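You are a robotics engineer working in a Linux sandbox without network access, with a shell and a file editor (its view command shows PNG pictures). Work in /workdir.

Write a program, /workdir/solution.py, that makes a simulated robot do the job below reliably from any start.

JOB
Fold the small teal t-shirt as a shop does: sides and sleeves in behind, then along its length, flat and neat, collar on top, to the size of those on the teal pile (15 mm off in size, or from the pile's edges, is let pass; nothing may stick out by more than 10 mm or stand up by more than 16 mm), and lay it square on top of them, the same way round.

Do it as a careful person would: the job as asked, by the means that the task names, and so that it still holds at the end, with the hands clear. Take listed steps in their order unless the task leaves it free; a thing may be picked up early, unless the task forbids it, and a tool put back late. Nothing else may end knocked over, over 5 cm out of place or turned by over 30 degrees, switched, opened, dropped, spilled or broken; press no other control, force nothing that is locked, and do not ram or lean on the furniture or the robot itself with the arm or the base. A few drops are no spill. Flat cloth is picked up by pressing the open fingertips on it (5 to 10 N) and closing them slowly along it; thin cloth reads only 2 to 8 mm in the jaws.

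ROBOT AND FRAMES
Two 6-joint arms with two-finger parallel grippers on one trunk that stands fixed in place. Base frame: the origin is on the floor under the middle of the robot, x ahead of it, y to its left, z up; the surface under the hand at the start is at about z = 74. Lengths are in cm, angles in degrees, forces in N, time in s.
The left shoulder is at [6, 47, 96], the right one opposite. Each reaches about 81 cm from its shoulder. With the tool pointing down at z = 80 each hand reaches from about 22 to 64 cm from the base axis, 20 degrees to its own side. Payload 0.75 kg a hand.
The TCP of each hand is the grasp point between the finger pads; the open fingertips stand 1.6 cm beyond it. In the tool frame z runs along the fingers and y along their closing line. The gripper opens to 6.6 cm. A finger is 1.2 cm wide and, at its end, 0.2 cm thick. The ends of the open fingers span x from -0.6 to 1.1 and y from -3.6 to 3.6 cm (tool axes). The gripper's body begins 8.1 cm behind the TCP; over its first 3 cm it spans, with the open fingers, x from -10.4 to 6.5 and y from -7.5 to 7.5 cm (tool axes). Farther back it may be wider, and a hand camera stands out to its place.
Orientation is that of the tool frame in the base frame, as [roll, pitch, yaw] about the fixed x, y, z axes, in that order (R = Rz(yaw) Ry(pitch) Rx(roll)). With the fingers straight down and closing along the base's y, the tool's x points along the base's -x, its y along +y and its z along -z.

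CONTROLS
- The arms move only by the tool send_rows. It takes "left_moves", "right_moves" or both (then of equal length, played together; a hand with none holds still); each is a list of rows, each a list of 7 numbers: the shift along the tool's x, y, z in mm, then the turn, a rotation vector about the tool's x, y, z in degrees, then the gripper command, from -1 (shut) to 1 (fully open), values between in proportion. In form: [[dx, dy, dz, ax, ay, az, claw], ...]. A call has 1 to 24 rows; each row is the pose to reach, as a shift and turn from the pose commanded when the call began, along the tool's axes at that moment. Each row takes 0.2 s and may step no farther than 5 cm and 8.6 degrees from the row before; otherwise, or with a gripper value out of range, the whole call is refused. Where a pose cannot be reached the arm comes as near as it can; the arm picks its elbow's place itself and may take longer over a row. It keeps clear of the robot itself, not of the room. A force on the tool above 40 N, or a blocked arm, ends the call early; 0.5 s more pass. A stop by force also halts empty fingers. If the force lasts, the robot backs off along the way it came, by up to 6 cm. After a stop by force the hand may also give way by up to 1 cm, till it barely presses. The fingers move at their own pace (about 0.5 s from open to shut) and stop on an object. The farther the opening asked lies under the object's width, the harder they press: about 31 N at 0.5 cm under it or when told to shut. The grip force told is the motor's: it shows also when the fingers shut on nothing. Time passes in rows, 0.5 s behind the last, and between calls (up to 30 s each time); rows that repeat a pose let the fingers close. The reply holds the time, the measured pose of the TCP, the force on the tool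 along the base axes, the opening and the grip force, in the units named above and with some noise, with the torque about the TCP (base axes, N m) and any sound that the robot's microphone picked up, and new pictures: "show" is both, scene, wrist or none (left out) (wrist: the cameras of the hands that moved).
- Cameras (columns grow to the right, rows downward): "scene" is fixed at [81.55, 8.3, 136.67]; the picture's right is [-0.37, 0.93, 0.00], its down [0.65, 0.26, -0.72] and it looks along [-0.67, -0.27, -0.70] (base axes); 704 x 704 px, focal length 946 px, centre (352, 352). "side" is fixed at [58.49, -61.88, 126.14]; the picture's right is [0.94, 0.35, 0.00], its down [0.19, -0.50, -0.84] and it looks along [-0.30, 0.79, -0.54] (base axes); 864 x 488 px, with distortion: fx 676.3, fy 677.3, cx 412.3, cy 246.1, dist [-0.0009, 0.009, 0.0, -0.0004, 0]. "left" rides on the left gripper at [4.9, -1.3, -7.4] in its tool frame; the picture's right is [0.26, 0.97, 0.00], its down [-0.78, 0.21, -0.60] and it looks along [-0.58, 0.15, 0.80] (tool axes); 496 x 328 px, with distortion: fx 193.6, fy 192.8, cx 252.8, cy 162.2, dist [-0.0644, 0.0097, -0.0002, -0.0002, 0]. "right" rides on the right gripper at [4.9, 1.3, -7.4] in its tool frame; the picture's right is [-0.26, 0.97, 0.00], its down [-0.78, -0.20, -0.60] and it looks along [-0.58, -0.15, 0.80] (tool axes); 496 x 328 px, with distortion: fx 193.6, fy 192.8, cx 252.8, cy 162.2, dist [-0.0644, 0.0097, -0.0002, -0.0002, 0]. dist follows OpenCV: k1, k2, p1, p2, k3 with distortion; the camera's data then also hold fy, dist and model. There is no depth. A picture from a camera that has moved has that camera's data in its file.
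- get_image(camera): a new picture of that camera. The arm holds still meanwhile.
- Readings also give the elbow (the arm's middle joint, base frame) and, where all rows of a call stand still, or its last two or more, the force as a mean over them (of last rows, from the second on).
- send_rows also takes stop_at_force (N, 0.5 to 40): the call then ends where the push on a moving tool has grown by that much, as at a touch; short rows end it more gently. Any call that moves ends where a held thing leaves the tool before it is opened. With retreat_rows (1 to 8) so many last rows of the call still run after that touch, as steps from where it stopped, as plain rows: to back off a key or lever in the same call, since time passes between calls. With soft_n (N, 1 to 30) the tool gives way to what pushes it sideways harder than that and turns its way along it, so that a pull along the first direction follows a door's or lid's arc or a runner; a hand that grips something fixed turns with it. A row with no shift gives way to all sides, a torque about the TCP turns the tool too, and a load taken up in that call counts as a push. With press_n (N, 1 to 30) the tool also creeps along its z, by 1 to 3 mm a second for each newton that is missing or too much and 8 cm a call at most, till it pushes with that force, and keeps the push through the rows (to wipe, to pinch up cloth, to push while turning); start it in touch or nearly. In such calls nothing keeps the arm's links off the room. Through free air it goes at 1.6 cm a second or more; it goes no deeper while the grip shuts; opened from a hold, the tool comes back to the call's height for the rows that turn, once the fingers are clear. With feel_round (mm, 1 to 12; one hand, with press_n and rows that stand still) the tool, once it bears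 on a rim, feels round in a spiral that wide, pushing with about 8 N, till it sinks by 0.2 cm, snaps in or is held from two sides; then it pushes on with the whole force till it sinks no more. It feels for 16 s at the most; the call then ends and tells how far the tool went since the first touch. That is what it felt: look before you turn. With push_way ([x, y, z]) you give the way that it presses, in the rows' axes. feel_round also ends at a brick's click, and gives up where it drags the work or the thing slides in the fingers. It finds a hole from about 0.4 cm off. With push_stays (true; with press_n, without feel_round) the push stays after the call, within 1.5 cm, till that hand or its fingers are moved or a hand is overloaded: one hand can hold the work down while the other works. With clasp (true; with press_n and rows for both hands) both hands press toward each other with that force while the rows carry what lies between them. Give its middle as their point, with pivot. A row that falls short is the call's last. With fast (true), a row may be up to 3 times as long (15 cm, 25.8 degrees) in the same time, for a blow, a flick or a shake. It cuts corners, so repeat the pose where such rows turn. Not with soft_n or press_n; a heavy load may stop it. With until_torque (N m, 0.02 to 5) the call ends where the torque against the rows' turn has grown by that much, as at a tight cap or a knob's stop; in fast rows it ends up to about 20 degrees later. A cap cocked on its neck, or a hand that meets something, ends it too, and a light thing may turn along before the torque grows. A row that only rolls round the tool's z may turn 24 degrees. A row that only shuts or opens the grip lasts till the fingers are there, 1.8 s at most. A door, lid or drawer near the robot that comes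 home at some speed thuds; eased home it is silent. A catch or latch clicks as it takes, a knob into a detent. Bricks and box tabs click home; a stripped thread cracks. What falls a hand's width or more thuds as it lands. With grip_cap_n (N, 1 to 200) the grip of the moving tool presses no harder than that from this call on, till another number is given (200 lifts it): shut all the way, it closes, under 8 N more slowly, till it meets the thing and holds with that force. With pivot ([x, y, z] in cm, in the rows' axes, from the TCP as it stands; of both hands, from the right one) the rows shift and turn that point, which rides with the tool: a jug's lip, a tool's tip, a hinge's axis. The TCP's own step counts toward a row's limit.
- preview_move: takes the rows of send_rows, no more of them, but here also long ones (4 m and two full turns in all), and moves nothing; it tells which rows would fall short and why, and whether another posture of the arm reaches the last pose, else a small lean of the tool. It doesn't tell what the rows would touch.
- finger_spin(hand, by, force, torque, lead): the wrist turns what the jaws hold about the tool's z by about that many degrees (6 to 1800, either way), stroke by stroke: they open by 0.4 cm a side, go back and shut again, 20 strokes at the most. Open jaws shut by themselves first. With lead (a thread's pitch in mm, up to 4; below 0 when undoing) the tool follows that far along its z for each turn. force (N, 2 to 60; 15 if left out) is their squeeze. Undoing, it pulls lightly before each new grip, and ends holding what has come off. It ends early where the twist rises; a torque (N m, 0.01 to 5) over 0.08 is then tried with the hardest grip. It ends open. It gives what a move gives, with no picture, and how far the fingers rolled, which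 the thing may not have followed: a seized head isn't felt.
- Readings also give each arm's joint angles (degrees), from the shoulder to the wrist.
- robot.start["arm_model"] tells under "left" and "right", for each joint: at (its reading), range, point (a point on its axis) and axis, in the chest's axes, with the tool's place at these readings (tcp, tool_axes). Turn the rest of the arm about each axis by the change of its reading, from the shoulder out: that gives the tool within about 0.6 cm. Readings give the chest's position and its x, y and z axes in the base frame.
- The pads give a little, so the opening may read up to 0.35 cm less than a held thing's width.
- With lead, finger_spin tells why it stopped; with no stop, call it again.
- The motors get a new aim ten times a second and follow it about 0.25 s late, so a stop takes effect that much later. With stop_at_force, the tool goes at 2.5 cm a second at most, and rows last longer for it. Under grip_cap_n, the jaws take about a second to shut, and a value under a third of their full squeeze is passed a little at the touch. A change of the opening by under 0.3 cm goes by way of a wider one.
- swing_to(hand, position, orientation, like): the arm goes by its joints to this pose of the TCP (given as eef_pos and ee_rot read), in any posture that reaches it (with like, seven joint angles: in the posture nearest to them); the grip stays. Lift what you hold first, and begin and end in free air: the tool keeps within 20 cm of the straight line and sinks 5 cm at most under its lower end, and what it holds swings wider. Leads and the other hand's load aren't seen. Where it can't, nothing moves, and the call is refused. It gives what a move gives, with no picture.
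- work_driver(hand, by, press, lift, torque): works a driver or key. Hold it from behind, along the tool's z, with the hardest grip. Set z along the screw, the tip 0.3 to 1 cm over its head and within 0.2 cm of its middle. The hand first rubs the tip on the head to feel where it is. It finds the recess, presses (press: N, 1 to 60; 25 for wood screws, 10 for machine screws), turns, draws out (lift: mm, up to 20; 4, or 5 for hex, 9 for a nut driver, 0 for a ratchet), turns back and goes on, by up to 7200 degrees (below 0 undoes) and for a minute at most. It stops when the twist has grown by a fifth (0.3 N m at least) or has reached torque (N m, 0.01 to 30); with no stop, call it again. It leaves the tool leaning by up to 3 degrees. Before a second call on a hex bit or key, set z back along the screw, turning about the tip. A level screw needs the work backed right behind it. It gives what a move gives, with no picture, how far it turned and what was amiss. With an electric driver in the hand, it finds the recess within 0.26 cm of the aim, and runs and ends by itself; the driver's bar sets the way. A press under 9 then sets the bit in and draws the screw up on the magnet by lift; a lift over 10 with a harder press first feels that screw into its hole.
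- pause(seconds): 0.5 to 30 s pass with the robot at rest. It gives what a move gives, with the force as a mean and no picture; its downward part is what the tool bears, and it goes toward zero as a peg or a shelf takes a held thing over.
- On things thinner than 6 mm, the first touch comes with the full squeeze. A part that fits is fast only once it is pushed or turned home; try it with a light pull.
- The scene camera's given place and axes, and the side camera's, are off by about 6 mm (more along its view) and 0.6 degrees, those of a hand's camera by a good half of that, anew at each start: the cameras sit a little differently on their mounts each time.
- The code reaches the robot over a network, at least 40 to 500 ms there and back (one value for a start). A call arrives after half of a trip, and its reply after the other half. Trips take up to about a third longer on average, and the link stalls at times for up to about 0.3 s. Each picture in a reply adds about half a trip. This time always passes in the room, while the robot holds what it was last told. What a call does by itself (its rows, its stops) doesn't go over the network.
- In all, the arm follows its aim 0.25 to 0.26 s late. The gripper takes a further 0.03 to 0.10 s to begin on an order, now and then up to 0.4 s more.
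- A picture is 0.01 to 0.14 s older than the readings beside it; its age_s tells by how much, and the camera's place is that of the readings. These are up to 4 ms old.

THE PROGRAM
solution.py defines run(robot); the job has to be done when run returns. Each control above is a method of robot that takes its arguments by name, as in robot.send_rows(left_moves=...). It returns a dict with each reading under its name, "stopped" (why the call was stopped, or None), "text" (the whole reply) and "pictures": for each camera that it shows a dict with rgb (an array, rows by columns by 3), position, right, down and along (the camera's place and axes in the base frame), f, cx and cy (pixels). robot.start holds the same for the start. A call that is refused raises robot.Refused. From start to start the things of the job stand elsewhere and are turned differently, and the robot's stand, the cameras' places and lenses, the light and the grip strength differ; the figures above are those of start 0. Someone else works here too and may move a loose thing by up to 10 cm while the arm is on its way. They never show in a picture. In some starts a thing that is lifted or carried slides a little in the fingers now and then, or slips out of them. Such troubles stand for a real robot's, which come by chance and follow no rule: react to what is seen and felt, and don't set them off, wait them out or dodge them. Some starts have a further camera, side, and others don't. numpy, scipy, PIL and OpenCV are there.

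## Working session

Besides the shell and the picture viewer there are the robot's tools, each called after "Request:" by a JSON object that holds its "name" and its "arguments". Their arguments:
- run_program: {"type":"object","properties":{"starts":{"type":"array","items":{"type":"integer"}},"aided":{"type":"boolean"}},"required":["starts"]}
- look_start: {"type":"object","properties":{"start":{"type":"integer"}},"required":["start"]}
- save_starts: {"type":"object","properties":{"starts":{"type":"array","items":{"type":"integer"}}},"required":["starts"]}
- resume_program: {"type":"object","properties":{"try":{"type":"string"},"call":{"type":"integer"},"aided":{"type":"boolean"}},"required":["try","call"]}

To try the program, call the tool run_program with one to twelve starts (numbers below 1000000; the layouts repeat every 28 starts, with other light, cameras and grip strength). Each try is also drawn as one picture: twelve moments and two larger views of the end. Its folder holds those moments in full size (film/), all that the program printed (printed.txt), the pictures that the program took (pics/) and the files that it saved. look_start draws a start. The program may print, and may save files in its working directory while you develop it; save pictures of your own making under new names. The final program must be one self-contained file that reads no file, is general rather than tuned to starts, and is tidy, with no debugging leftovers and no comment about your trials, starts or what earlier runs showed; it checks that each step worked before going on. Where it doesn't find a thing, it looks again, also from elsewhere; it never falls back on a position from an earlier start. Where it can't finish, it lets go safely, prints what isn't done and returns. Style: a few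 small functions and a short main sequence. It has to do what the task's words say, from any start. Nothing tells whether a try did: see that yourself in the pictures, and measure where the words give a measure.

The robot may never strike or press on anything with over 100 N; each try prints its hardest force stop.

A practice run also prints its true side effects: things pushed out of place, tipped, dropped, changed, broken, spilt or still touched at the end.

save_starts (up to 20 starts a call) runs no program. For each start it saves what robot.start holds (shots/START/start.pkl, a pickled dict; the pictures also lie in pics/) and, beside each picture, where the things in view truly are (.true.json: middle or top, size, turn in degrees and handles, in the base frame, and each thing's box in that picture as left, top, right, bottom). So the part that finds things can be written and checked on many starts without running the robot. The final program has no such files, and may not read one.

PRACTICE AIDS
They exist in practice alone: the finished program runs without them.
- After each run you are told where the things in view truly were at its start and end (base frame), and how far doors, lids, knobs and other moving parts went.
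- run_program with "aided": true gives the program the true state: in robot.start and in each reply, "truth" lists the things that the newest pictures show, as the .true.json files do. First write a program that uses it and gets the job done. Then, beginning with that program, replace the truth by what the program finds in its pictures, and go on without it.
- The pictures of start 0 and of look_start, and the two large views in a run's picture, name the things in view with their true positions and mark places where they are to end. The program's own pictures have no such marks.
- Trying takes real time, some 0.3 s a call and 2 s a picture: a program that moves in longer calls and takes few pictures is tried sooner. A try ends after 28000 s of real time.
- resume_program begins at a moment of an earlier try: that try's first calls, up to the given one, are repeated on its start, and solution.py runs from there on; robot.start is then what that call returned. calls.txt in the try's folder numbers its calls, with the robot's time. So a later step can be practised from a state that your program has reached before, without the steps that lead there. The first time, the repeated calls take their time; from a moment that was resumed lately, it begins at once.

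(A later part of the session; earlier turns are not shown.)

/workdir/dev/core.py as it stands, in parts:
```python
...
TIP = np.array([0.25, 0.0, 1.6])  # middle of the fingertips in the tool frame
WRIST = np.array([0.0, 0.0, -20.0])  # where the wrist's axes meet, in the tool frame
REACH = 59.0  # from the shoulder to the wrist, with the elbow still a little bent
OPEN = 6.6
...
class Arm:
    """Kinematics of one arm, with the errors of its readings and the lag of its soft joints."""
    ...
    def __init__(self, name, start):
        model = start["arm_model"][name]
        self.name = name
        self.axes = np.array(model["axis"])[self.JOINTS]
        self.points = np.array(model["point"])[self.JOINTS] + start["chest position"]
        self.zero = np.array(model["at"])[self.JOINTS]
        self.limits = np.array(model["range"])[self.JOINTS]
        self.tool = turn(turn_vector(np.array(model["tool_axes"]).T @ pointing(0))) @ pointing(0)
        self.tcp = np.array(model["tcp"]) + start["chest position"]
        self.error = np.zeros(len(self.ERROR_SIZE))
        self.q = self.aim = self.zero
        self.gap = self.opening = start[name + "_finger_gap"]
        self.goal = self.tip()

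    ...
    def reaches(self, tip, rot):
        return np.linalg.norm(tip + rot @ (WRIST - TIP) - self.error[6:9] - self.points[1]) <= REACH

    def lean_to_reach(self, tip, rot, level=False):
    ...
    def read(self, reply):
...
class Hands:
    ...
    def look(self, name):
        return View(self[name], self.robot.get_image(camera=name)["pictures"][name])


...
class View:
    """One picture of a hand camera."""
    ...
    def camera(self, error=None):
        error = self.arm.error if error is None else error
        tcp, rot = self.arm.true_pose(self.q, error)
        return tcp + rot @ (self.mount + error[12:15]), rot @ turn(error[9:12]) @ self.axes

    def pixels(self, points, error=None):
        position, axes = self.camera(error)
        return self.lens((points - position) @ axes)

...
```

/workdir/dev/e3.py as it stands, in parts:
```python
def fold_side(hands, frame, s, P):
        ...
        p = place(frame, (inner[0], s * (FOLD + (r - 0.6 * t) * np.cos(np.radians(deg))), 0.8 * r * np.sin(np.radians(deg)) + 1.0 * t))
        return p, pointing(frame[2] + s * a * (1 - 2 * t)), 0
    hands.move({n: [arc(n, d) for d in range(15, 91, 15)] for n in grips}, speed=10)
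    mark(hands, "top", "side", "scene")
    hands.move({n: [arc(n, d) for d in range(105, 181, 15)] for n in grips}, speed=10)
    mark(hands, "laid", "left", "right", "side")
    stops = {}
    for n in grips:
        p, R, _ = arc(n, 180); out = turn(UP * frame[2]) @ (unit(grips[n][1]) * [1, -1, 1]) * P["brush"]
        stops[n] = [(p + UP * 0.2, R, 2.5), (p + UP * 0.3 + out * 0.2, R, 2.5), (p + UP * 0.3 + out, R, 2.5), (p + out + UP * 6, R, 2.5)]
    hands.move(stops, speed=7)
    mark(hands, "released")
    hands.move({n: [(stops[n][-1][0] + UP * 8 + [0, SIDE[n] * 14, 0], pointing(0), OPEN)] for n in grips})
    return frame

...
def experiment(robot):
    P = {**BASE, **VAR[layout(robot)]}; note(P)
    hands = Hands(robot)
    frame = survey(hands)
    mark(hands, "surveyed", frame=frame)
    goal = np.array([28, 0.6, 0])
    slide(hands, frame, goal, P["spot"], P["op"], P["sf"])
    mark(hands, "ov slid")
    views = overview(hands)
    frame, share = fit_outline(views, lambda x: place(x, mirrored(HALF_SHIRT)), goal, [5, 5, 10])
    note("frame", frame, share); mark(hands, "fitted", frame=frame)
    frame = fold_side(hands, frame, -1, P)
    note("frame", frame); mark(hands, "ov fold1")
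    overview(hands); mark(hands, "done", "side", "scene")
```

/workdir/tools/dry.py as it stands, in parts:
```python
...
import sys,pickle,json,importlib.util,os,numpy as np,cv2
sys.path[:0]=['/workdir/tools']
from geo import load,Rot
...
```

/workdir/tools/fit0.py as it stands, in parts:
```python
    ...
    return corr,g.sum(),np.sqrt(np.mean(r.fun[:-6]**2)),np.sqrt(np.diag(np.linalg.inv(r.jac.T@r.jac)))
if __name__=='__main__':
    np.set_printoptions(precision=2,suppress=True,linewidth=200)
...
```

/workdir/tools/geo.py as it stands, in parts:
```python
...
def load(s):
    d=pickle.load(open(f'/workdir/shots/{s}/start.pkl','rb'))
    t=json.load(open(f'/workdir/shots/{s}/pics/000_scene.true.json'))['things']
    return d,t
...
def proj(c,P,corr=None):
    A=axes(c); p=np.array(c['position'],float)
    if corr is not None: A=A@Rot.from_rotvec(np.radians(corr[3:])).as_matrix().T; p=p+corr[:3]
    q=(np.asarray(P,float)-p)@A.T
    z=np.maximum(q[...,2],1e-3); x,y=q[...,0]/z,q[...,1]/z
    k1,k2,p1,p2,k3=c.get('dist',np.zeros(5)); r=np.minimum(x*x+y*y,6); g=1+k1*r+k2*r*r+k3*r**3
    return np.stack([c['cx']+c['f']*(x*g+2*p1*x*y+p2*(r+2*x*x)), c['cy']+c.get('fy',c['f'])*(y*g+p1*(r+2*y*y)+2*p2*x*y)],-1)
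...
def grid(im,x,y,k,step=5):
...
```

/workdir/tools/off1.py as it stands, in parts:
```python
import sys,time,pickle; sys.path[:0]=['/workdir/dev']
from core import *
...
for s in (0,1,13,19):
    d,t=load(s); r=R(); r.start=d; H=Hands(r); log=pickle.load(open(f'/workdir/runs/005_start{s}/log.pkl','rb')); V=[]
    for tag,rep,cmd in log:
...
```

```bash
cd /workdir && python3 - <<'E'
s=open('dev/core.py').read()
s=s.replace('''        return np.linalg.norm(tip + rot @ (WRIST - TIP) - self.error[6:9] - self.points[1]) <= REACH
''','''        """Whether the elbow stays a little bent there, and the upper arm above its stop."""
        wrist = tip + rot @ (WRIST - TIP) - self.error[6:9] - self.points[1]
        bend = np.degrees(np.arccos(min(1, np.linalg.norm(wrist) / ARM_LENGTH)))
        return bend > 13 and bend + np.degrees(np.arcsin(wrist[2] / np.linalg.norm(wrist))) > 10
''').replace("REACH = 59.0  # from the shoulder to the wrist, with the elbow still a little bent","ARM_LENGTH = 60.58  # from the shoulder to the wrist")
open('dev/core.py','w').write(s)
s=open('dev/e3.py').read()
s=s.replace("(unit(grips[n][1]) * [1, -1, 1])","(unit(35 if n == far else 10) * [1, -1, 1])").replace("[28, 0.6, 0]","[27, 0.6, 0]")
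open('dev/e3.py','w').write(s)
E
cat dev/core.py dev/steps.py dev/harness.py dev/e3.py > solution.py; python3 tools/dry.py 0 9 22 14 19 13 | cut -c1-150
```

```text
0 sim time 96 [73 7s]       truth [[29.9, -27.8, 74.2], [28.9, 2.4, 74.3], [59.2, 11.4, 74.3], [60.8, -34.6, 74.3]] [67.9, -11.4, 74.2] 74.8
9 sim time 96 [73 7s]       truth [[19.9, -27.8, 74.2], [18.9, 2.4, 74.3], [49.2, 11.4, 74.3], [50.8, -34.6, 74.3]] [57.9, -11.4, 74.2] 74.8
22 sim time 96 [73 5s]       truth [[24.9, -23.5, 74.2], [28.3, 6.4, 74.2], [59.6, 10.9, 74.3], [54.4, -34.9, 74.3]] [64.9, -12.9, 74.2] 74.8
14 sim time 94 [73 6s]       truth [[19.5, -9.8, 74.2], [21.4, 20.3, 74.2], [52.4, 26.3, 74.3], [49.5, -19.6, 74.3]] [58.9, 2.8, 74.2] 74.8
19 sim time 95 [73 6s]       truth [[19.9, -22.8, 74.2], [18.9, 7.4, 74.3], [49.2, 16.4, 74.3], [50.8, -29.6, 74.3]] [57.9, -6.4, 74.2] 74.8
13 sim time 96 [73 5s]       truth [[24.9, -27.8, 74.2], [23.9, 2.4, 74.3], [54.2, 11.4, 74.3], [55.8, -34.6, 74.3]] [62.9, -11.4, 74.2] 74.8
```

Request:
{"name": "run_program", "arguments": {"starts": [0,9,13,22,8,14,3,19], "aided": true}}

```text
start 0: the program ran to its end; ended at 120 s after 73 calls; force stops 0; side effects: none; picture: runs/006_start0/film.png
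truly, at the start (base frame, cm): small teal t-shirt middle [49.9, -12.0, 74.2], its own corners (two of the hem, then the upper outer ends) [[29.9, -27.8, 74.2], [28.9, 2.4, 74.3], [59.2, 11.4, 74.3], [60.8, -34.6, 74.3]], the middle of its top edge [67.9, -11.4, 74.2], 100% lying open; folded teal t-shirt middle [43.7, -49.2, 79.1], turned -101.0 degrees; folded teal t-shirt middle [43.0, -49.2, 77.0], turned -100.0 degrees; folded teal t-shirt middle [43.5, -49.8, 75.0], turned -102.0 degrees
truly, at the end (base frame, cm): small teal t-shirt middle [46.0, 2.2, 74.5], its own corners (two of the hem, then the upper outer ends) [[28.8, -16.6, 74.9], [25.2, 12.8, 74.2], [55.6, 23.4, 74.3], [53.1, 4.2, 76.2]], the middle of its top edge [62.4, 2.5, 74.2], 81% lying open; folded teal t-shirt middle [43.7, -49.2, 79.1], turned -101.0 degrees; folded teal t-shirt middle [43.0, -49.2, 77.0], turned -100.0 degrees; folded teal t-shirt middle [43.5, -49.8, 75.0], turned -102.0 degrees

start 9: the program ran to its end; ended at 104 s after 73 calls; force stops 0; side effects: none; picture: runs/006_start9/film.png
truly, at the start (base frame, cm): small teal t-shirt middle [39.9, -12.0, 74.2], its own corners (two of the hem, then the upper outer ends) [[19.9, -27.8, 74.2], [18.9, 2.4, 74.3], [49.2, 11.4, 74.3], [50.8, -34.6, 74.3]], the middle of its top edge [57.9, -11.4, 74.2], 100% lying open; folded teal t-shirt middle [34.9, -47.1, 79.1], turned -112.0 degrees; folded teal t-shirt middle [34.0, -46.9, 77.0], turned -110.0 degrees; folded teal t-shirt middle [34.4, -47.7, 75.0], turned -113.0 degrees
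truly, at the end (base frame, cm): small teal t-shirt middle [46.2, 0.3, 74.4], its own corners (two of the hem, then the upper outer ends) [[26.4, -12.5, 75.6], [25.3, 11.6, 74.2], [55.4, 21.3, 74.2], [53.8, 2.7, 75.2]], the middle of its top edge [64.3, -1.2, 74.2], 82% lying open; folded teal t-shirt middle [34.9, -47.1, 79.1], turned -112.0 degrees; folded teal t-shirt middle [34.0, -46.9, 77.0], turned -110.0 degrees; folded teal t-shirt middle [34.4, -47.7, 75.0], turned -113.0 degrees

start 13: the program ran to its end; ended at 117 s after 73 calls; force stops 0; side effects: none; picture: runs/006_start13/film.png
truly, at the start (base frame, cm): small teal t-shirt middle [44.9, -12.0, 74.2], its own corners (two of the hem, then the upper outer ends) [[24.9, -27.8, 74.2], [23.9, 2.4, 74.3], [54.2, 11.4, 74.3], [55.8, -34.6, 74.3]], the middle of its top edge [62.9, -11.4, 74.2], 100% lying open; folded teal t-shirt middle [44.8, -47.9, 79.1], turned -93.0 degrees; folded teal t-shirt middle [44.2, -47.9, 77.0], turned -92.0 degrees; folded teal t-shirt middle [44.7, -48.4, 75.0], turned -95.0 degrees
truly, at the end (base frame, cm): small teal t-shirt middle [46.4, 1.4, 74.5], its own corners (two of the hem, then the upper outer ends) [[26.1, -9.3, 75.0], [25.9, 13.4, 74.2], [56.8, 21.8, 74.2], [54.3, 2.9, 76.6]], the middle of its top edge [63.8, -1.0, 74.2], 79% lying open; folded teal t-shirt middle [44.8, -47.9, 79.1], turned -93.0 degrees; folded teal t-shirt middle [44.2, -47.9, 77.0], turned -92.0 degrees; folded teal t-shirt middle [44.7, -48.4, 75.0], turned -95.0 degrees

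start 22: the program ran to its end; ended at 115 s after 73 calls; force stops 0; side effects: none; picture: runs/006_start22/film.png
truly, at the start (base frame, cm): small teal t-shirt middle [47.0, -10.9, 74.2], its own corners (two of the hem, then the upper outer ends) [[24.9, -23.5, 74.2], [28.3, 6.4, 74.2], [59.6, 10.9, 74.3], [54.4, -34.9, 74.3]], the middle of its top edge [64.9, -12.9, 74.2], 100% lying open; folded teal t-shirt middle [34.7, -52.2, 79.1], turned -90.0 degrees; folded teal t-shirt middle [34.2, -52.2, 77.0], turned -89.0 degrees; folded teal t-shirt middle [34.8, -52.8, 75.0], turned -91.0 degrees
truly, at the end (base frame, cm): small teal t-shirt middle [47.0, -0.2, 74.4], its own corners (two of the hem, then the upper outer ends) [[27.3, -10.1, 74.2], [25.9, 11.5, 74.2], [55.9, 22.5, 74.2], [57.3, -21.1, 74.2]], the middle of its top edge [63.9, 1.5, 74.2], 93% lying open

start 8: the program ran to its end; ended at 102 s after 73 calls; force stops 0; side effects: none; picture: runs/006_start8/film.png
truly, at the start (base frame, cm): small teal t-shirt middle [43.6, -1.8, 74.2], its own corners (two of the hem, then the upper outer ends) [[25.3, -19.5, 74.2], [21.2, 10.3, 74.3], [50.5, 22.3, 74.3], [56.7, -23.3, 74.3]], the middle of its top edge [61.4, 0.6, 74.2], 100% lying open; folded teal t-shirt middle [35.0, -37.4, 79.1], turned -95.0 degrees; folded teal t-shirt middle [34.4, -37.4, 77.0], turned -94.0 degrees; folded teal t-shirt middle [34.9, -38.0, 75.0], turned -96.0 degrees
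truly, at the end (base frame, cm): small teal t-shirt middle [45.9, 2.1, 74.4], its own corners (two of the hem, then the upper outer ends) [[26.8, -10.3, 75.7], [24.9, 12.7, 74.2], [54.9, 23.0, 74.2], [53.4, 5.4, 75.6]], the middle of its top edge [63.7, 1.3, 74.2], 80% lying open; folded teal t-shirt middle [35.0, -37.4, 79.1], turned -95.0 degrees; folded teal t-shirt middle [34.4, -37.4, 77.0], turned -94.0 degrees; folded teal t-shirt middle [34.9, -38.0, 75.0], turned -96.0 degrees

start 14: the program ran to its end; ended at 109 s after 73 calls; force stops 0; side effects: none; picture: runs/006_start14/film.png
truly, at the start (base frame, cm): small teal t-shirt middle [40.9, 4.0, 74.2], its own corners (two of the hem, then the upper outer ends) [[19.5, -9.8, 74.2], [21.4, 20.3, 74.2], [52.4, 26.3, 74.3], [49.5, -19.6, 74.3]], the middle of its top edge [58.9, 2.8, 74.2], 100% lying open; folded teal t-shirt middle [32.7, -37.7, 79.1], turned -110.0 degrees; folded teal t-shirt middle [31.8, -37.5, 77.0], turned -109.0 degrees; folded teal t-shirt middle [32.2, -38.2, 75.0], turned -111.0 degrees
truly, at the end (base frame, cm): small teal t-shirt middle [45.6, 1.1, 74.5], its own corners (two of the hem, then the upper outer ends) [[24.9, -10.7, 75.1], [25.5, 14.4, 74.2], [56.2, 22.3, 74.2], [56.4, -7.1, 76.3]], the middle of its top edge [63.5, -0.9, 74.2], 86% lying open; folded teal t-shirt middle [32.7, -37.7, 79.1], turned -110.0 degrees; folded teal t-shirt middle [31.8, -37.5, 77.0], turned -109.0 degrees; folded teal t-shirt middle [32.2, -38.2, 75.0], turned -111.0 degrees

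start 3: the program ran to its end; ended at 118 s after 73 calls; force stops 0; side effects: none; picture: runs/006_start3/film.png
truly, at the start (base frame, cm): small teal t-shirt middle [44.9, -2.0, 74.2], its own corners (two of the hem, then the upper outer ends) [[24.9, -17.8, 74.2], [23.9, 12.4, 74.3], [54.2, 21.4, 74.3], [55.8, -24.6, 74.3]], the middle of its top edge [62.9, -1.4, 74.2], 100% lying open; folded teal t-shirt middle [35.8, -37.5, 79.1], turned -80.0 degrees; folded teal t-shirt middle [35.2, -37.3, 77.0], turned -79.0 degrees; folded teal t-shirt middle [35.9, -37.7, 75.0], turned -81.0 degrees
truly, at the end (base frame, cm): small teal t-shirt middle [46.2, 1.4, 74.5], its own corners (two of the hem, then the upper outer ends) [[26.3, -8.7, 75.9], [25.5, 12.8, 74.2], [55.8, 21.9, 74.2], [55.9, 1.6, 76.8]], the middle of its top edge [64.2, -1.0, 74.2], 79% lying open; folded teal t-shirt middle [35.8, -37.5, 79.1], turned -80.0 degrees; folded teal t-shirt middle [35.2, -37.3, 77.0], turned -79.0 degrees; folded teal t-shirt middle [35.9, -37.7, 75.0], turned -81.0 degrees

start 19: the program ran to its end; ended at 130 s after 73 calls; force stops 0; side effects: none; picture: runs/006_start19/film.png
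truly, at the start (base frame, cm): small teal t-shirt middle [39.9, -7.0, 74.2], its own corners (two of the hem, then the upper outer ends) [[19.9, -22.8, 74.2], [18.9, 7.4, 74.3], [49.2, 16.4, 74.3], [50.8, -29.6, 74.3]], the middle of its top edge [57.9, -6.4, 74.2], 100% lying open; folded teal t-shirt middle [30.1, -37.5, 79.1], turned -89.0 degrees; folded teal t-shirt middle [29.5, -37.4, 77.0], turned -88.0 degrees; folded teal t-shirt middle [30.2, -38.0, 75.0], turned -90.0 degrees
truly, at the end (base frame, cm): small teal t-shirt middle [45.3, 0.8, 74.5], its own corners (two of the hem, then the upper outer ends) [[26.8, -9.2, 75.6], [24.7, 12.5, 74.2], [55.1, 21.3, 74.2], [54.4, 2.3, 76.1]], the middle of its top edge [63.2, -1.5, 74.2], 79% lying open; folded teal t-shirt middle [30.1, -37.5, 79.1], turned -89.0 degrees; folded teal t-shirt middle [29.5, -37.4, 77.0], turned -88.0 degrees; folded teal t-shirt middle [30.2, -38.0, 75.0], turned -90.0 degrees
```

```bash
cd /workdir; cat > tools/show.py <<'E'
"""show.py out cols width RUNPREFIX starts(comma) items...   item: ov:TAG (top-down mosaic) | TAG:cam[@x0,y0,x1,y1] | TAG:fix@x,y,z,r (best fixed camera, cropped round a point)"""
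import sys,pickle,glob,json,os,numpy as np,cv2
sys.path[:0]=['/workdir/dev','/workdir/tools']
import core as C
from geo import proj,grid
def loadrun(d):
    log=pickle.load(open(d+'/log.pkl','rb')); st=[l for l in log if l[0]=='state'][-1][3]; arms={}
    for n in st: arms[n]=C.Arm.__new__(C.Arm); arms[n].__dict__.update(st[n])
    V={}; tag='start'; S={}; gaps={n:6.6 for n in arms}; n=0; start={}
    for l in log:
        if l[0]=='mark':
            tag=l[1]
            while tag in start: tag+='+'
            start[tag]=n
        if l[0]=='call':
            n+=1
            if 'clock' in l[3]: gaps={h:l[3][h+'_finger_gap'] for h in arms}
        if l[0]=='state': S[tag]=(start[tag],l[2],l[3],l[4])
        if l[0]=='view': a=arms[l[1]]; a.q=l[3]; a.gap=gaps[l[1]]; V.setdefault(tag,[]).append(C.View(a,l[2]))
    calls=[l for l in log if l[0]=='call']; F={}
    for cam in ('side','scene'):
        files=sorted(glob.glob(f'{d}/pics/*_{cam}.png'))[1:]; idx=[i+1 for i,l in enumerate(calls) if l[1]=='get_image' and l[2]['camera']==cam]
        for f,i in zip(files,idx):
            for t,s in S.items():
                if s[0]<i<=s[1]: F.setdefault(t,{})[cam]=f
    return V,S,F,log
def mosaic(views,x=(20,72),y=(-27,27),k=8,z=74.5):
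    X,Y=np.meshgrid(np.arange(x[1],x[0],-1/k),np.arange(y[1],y[0],-1/k),indexing='ij'); P=np.stack([X,Y,X*0+z],-1); acc=0; W=1e-9
    for v in views:
        uv=v.pixels(P).astype(np.float32); ok=cv2.distanceTransform(np.pad(~np.isnan(v.red),1).astype(np.uint8),cv2.DIST_L2,3)[1:-1,1:-1].clip(0,15)
        pos,_=v.camera(); w=cv2.remap(ok,uv[...,0],uv[...,1],cv2.INTER_LINEAR)*((pos[2]-z)/np.linalg.norm(P-pos,axis=-1))**30
        acc=acc+w[...,None]*cv2.remap(v.picture['rgb'],uv[...,0],uv[...,1],cv2.INTER_CUBIC); W=W+w
    return grid((acc/W[...,None]).astype(np.uint8),x,y,k)
if __name__=='__main__':
    out,cols,w,pre,starts=sys.argv[1],int(sys.argv[2]),int(sys.argv[3]),sys.argv[4],sys.argv[5]; ims=[]
    for s in starts.split(','):
        V,S,F,log=loadrun(f'/workdir/runs/{pre}_start{s}' if '_' not in s else '/workdir/runs/'+s.replace('_','_start'))
        for it in sys.argv[6:]:
            it,_,arg=it.partition('@'); arg=list(map(float,arg.split(','))) if arg else None; a,b=it.split(':')
            try:
                if a=='ov': im=mosaic(V[b],*((arg[0:2],arg[2:4],w/(arg[3]-arg[2]),arg[4]) if arg else ()))
                elif b in('left','right'):
                    im=[v for v in V[a] if v.arm.name==b][0].picture['rgb']
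                    if arg: c=list(map(int,arg)); im=im[c[1]:c[3],c[0]:c[2]]
                else:
                    best=None
                    for cam,f in F[a].items():
                        if b not in('fix',cam): continue
                        c=json.load(open(f[:-3]+'json')); im=cv2.imread(f)[...,::-1]; sc=0
                        if arg:
                            u=proj(c,np.array(arg[:3])); r=arg[3]*c['f']/np.linalg.norm(np.array(arg[:3])-c['position']); M=np.array([[w/2/r,0,w/2-u[0]*w/2/r],[0,w/2/r,w*.375-u[1]*w/2/r]])
                            im=cv2.warpAffine(np.ascontiguousarray(im),M,(w,int(w*.75)),flags=cv2.INTER_CUBIC); g=im.astype(float); sc=((g[...,1:].mean(-1)-g[...,0])/(g.sum(-1)+25)>0.09).mean()
                        if best is None or sc>best[0]: best=sc,im
                    im=best[1]
            except (KeyError,IndexError,TypeError): im=np.zeros((w//2,w,3),np.uint8)
            im=cv2.resize(np.ascontiguousarray(im),(w,int(im.shape[0]*w/im.shape[1])),interpolation=cv2.INTER_AREA if w<im.shape[1] else cv2.INTER_CUBIC)
            im=(im*min(1.8,235/max(1,np.percentile(im[...,1],97)))).clip(0,255).astype(np.uint8)
            cv2.putText(im,f'{s} {it}',(22,24),0,0.45,(255,40,40),1); ims.append(im)
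    rows=[]
    for i in range(0,len(ims),cols):
        r=ims[i:i+cols]; h=max(x.shape[0] for x in r)
        rows.append(np.hstack([np.pad(x,((0,h-x.shape[0]),(0,0),(0,0))) for x in r]+[np.zeros((h,w,3),np.uint8)]*(cols-len(r))))
    cv2.imwrite(out,np.vstack(rows)[...,::-1])
E
ls runs; cut -c1-200 runs/006_start0/notes.txt; python3 tools/show.py tmp/m.png 4 380 006 0,9,13,22,8,14,3,19 'ov:ov slid' 'ov:ov fold1'
```

```text
002_start0
004_start3
005_start0
005_start1
005_start13
005_start19
006_start0
006_start13
006_start14
006_start19
006_start22
006_start3
006_start8
006_start9
[0 0s] {'spot': (24, 12), 'op': 4, 'sf': 3, 'hb': 3.0, 'hg': 3.0, 'sleeve': 26.5, 'sb': 2.0, 'sg': 3.0, 'force': 5, 'brush': 3}
[37 75s] survey 0.92562735 [29.9, -12.91, 1.63] [0.24, 0.23, 0.23, 0.23, 0.19, 0.47, 0.3, 0.24, inf, 0.15, 0.2, 0.28, 0.37, 0.27, 0.26, 0.38, 0.25, 0.18] [1.49, 0.22, -0.33, -3.3, -2.69, -1.75, -0.27,
[37 75s] surveyed t 65.0 l [38.9, 31.9, 100.5] err [0.9, -0.1, 0.5] gap 6.61 Fz -0.7 r [38.55, -32.09, 100.05] err [0.55, -0.09, 0.05] gap 6.61 Fz 3.4
[39 93s] slide pressed t 74.7 l [54.1, -0.75, 74.47] err [0.55, -0.52, -0.43] gap 4.0 Fz 5.7 r [54.33, -24.29, 74.3] err [0.1, -0.07, -0.6] gap 4.0 Fz 3.8
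[41 191s] slid t 78.3 l [50.86, 11.2, 74.24] err [-0.14, -1.4, -0.22] gap 3.98 Fz 9.0 r [51.21, -12.02, 74.15] err [0.21, -0.62, -0.15] gap 4.0 Fz 6.7
[41 191s]       truth [[29.0, -17.4, 74.2], [26.0, 12.5, 74.2], [56.1, 22.8, 74.1], [57.1, -22.7, 74.3]] [64.9, 0.2, 74.2] 75.5
[42 211s] ov slid t 80.2 l [50.8, 14.21, 77.68] err [-0.2, 1.61, -2.42] gap 4.0 Fz -5.6 r [50.33, -11.11, 79.32] err [-0.67, 0.29, -0.78] gap 4.0 Fz -5.5
[48 222s] frame [26.7, -0.58, 2.62] 0.79
[48 222s] fitted t 85.6 l [49.98, 16.5, 100.54] err [-0.02, 0.5, 0.54] gap 6.61 Fz -3.0 r [49.83, -16.11, 100.17] err [-0.17, -0.11, 0.17] gap 6.61 Fz -4.3
[50 231s] above t 92.4 l [28.43, -14.6, 75.12] err [0.02, -0.01, 0.22] gap 3.0 Fz 3.5 r [54.83, -20.92, 75.02] err [0.39, 0.05, 0.12] gap 3.0 Fz 3.6
[53 262s] pressed t 94.4 l [28.78, -15.12, 74.28] err [0.37, -0.52, -0.62] gap 3.02 Fz 8.4 r [54.96, -20.85, 74.1] err [0.53, 0.12, -0.8] gap 2.97 Fz 9.3
[53 262s]       truth [[29.3, -16.8, 74.2], [25.3, 13.2, 74.2], [55.3, 24.3, 74.3], [57.2, -21.4, 74.2]] [64.4, 1.7, 74.2] 76.6
[54 299s] !! stopped in row 4 (right hand): the held thing left the tool; the commanded pose is now the measured one []
[56 308s] pinched t 97.7 l [29.08, -14.99, 74.31] err [0.67, -0.39, -0.59] gap 0.59 Fz 1.4 r [55.04, -20.63, 74.11] err [0.61, 0.34, -0.79] gap 0.56 Fz 2.2
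[56 308s]       truth [[29.4, -17.2, 74.2], [25.2, 12.7, 74.2], [55.3, 23.8, 74.3], [56.4, -21.8, 75.0]] [64.0, 1.1, 74.2] 76.6
[59 377s] top t 102.5 l [28.29, -10.25, 75.91] err [-0.13, 0.46, -1.52] gap 0.0 Fz -4.8 r [53.91, -9.43, 82.73] err [-0.15, 0.1, -0.71] gap 0.22 Fz -1.6
[59 377s]       truth [[28.5, -16.6, 74.2], [25.3, 12.8, 74.2], [55.6, 23.4, 74.2], [55.9, -9.5, 82.8]] [63.7, 0.5, 74.2] 84.1
[63 443s] laid t 106.8 l [28.56, -7.68, 75.33] err [0.28, -0.03, 0.33] gap 0.0 Fz 3.2 r [53.81, 1.09, 75.15] err [0.24, 0.06, 0.15] gap 0.22 Fz 3.4
[63 443s]       truth [[28.5, -15.9, 75.6], [25.3, 12.8, 74.2], [55.6, 23.4, 74.2], [55.1, 2.8, 75.7]] [63.8, 0.5, 74.2] 77.4
[64 470s] released t 110.9 l [27.59, -4.62, 80.61] err [-0.03, 0.11, -0.39] gap 2.49 Fz -6.4 r [51.38, 3.21, 79.85] err [-0.36, -0.2, -1.15] gap 2.52 Fz -6.9
[65 473s] frame [26.07, -1.6, 2.62]
[65 473s] ov fold1 t 113.1 l [27.63, 9.31, 89.22] err [0.0, 0.03, 0.22] gap 6.61 Fz -1.1 r [51.67, -10.69, 89.13] err [-0.07, -0.1, 0.13] gap 6.55 Fz -3.7
[73 485s] done t 118.2 l [50.12, 15.86, 100.53] err [0.12, -0.14, 0.53] gap 6.61 Fz -3.1 r [49.73, -16.14, 100.46] err [-0.27, -0.14, 0.46] gap 6.55 Fz -3.4
[73 485s]       truth [[28.8, -16.6, 74.9], [25.2, 12.8, 74.2], [55.6, 23.4, 74.3], [53.1, 4.2, 76.2]] [62.4, 2.5, 74.2] 77.6
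[73 485s] end
```

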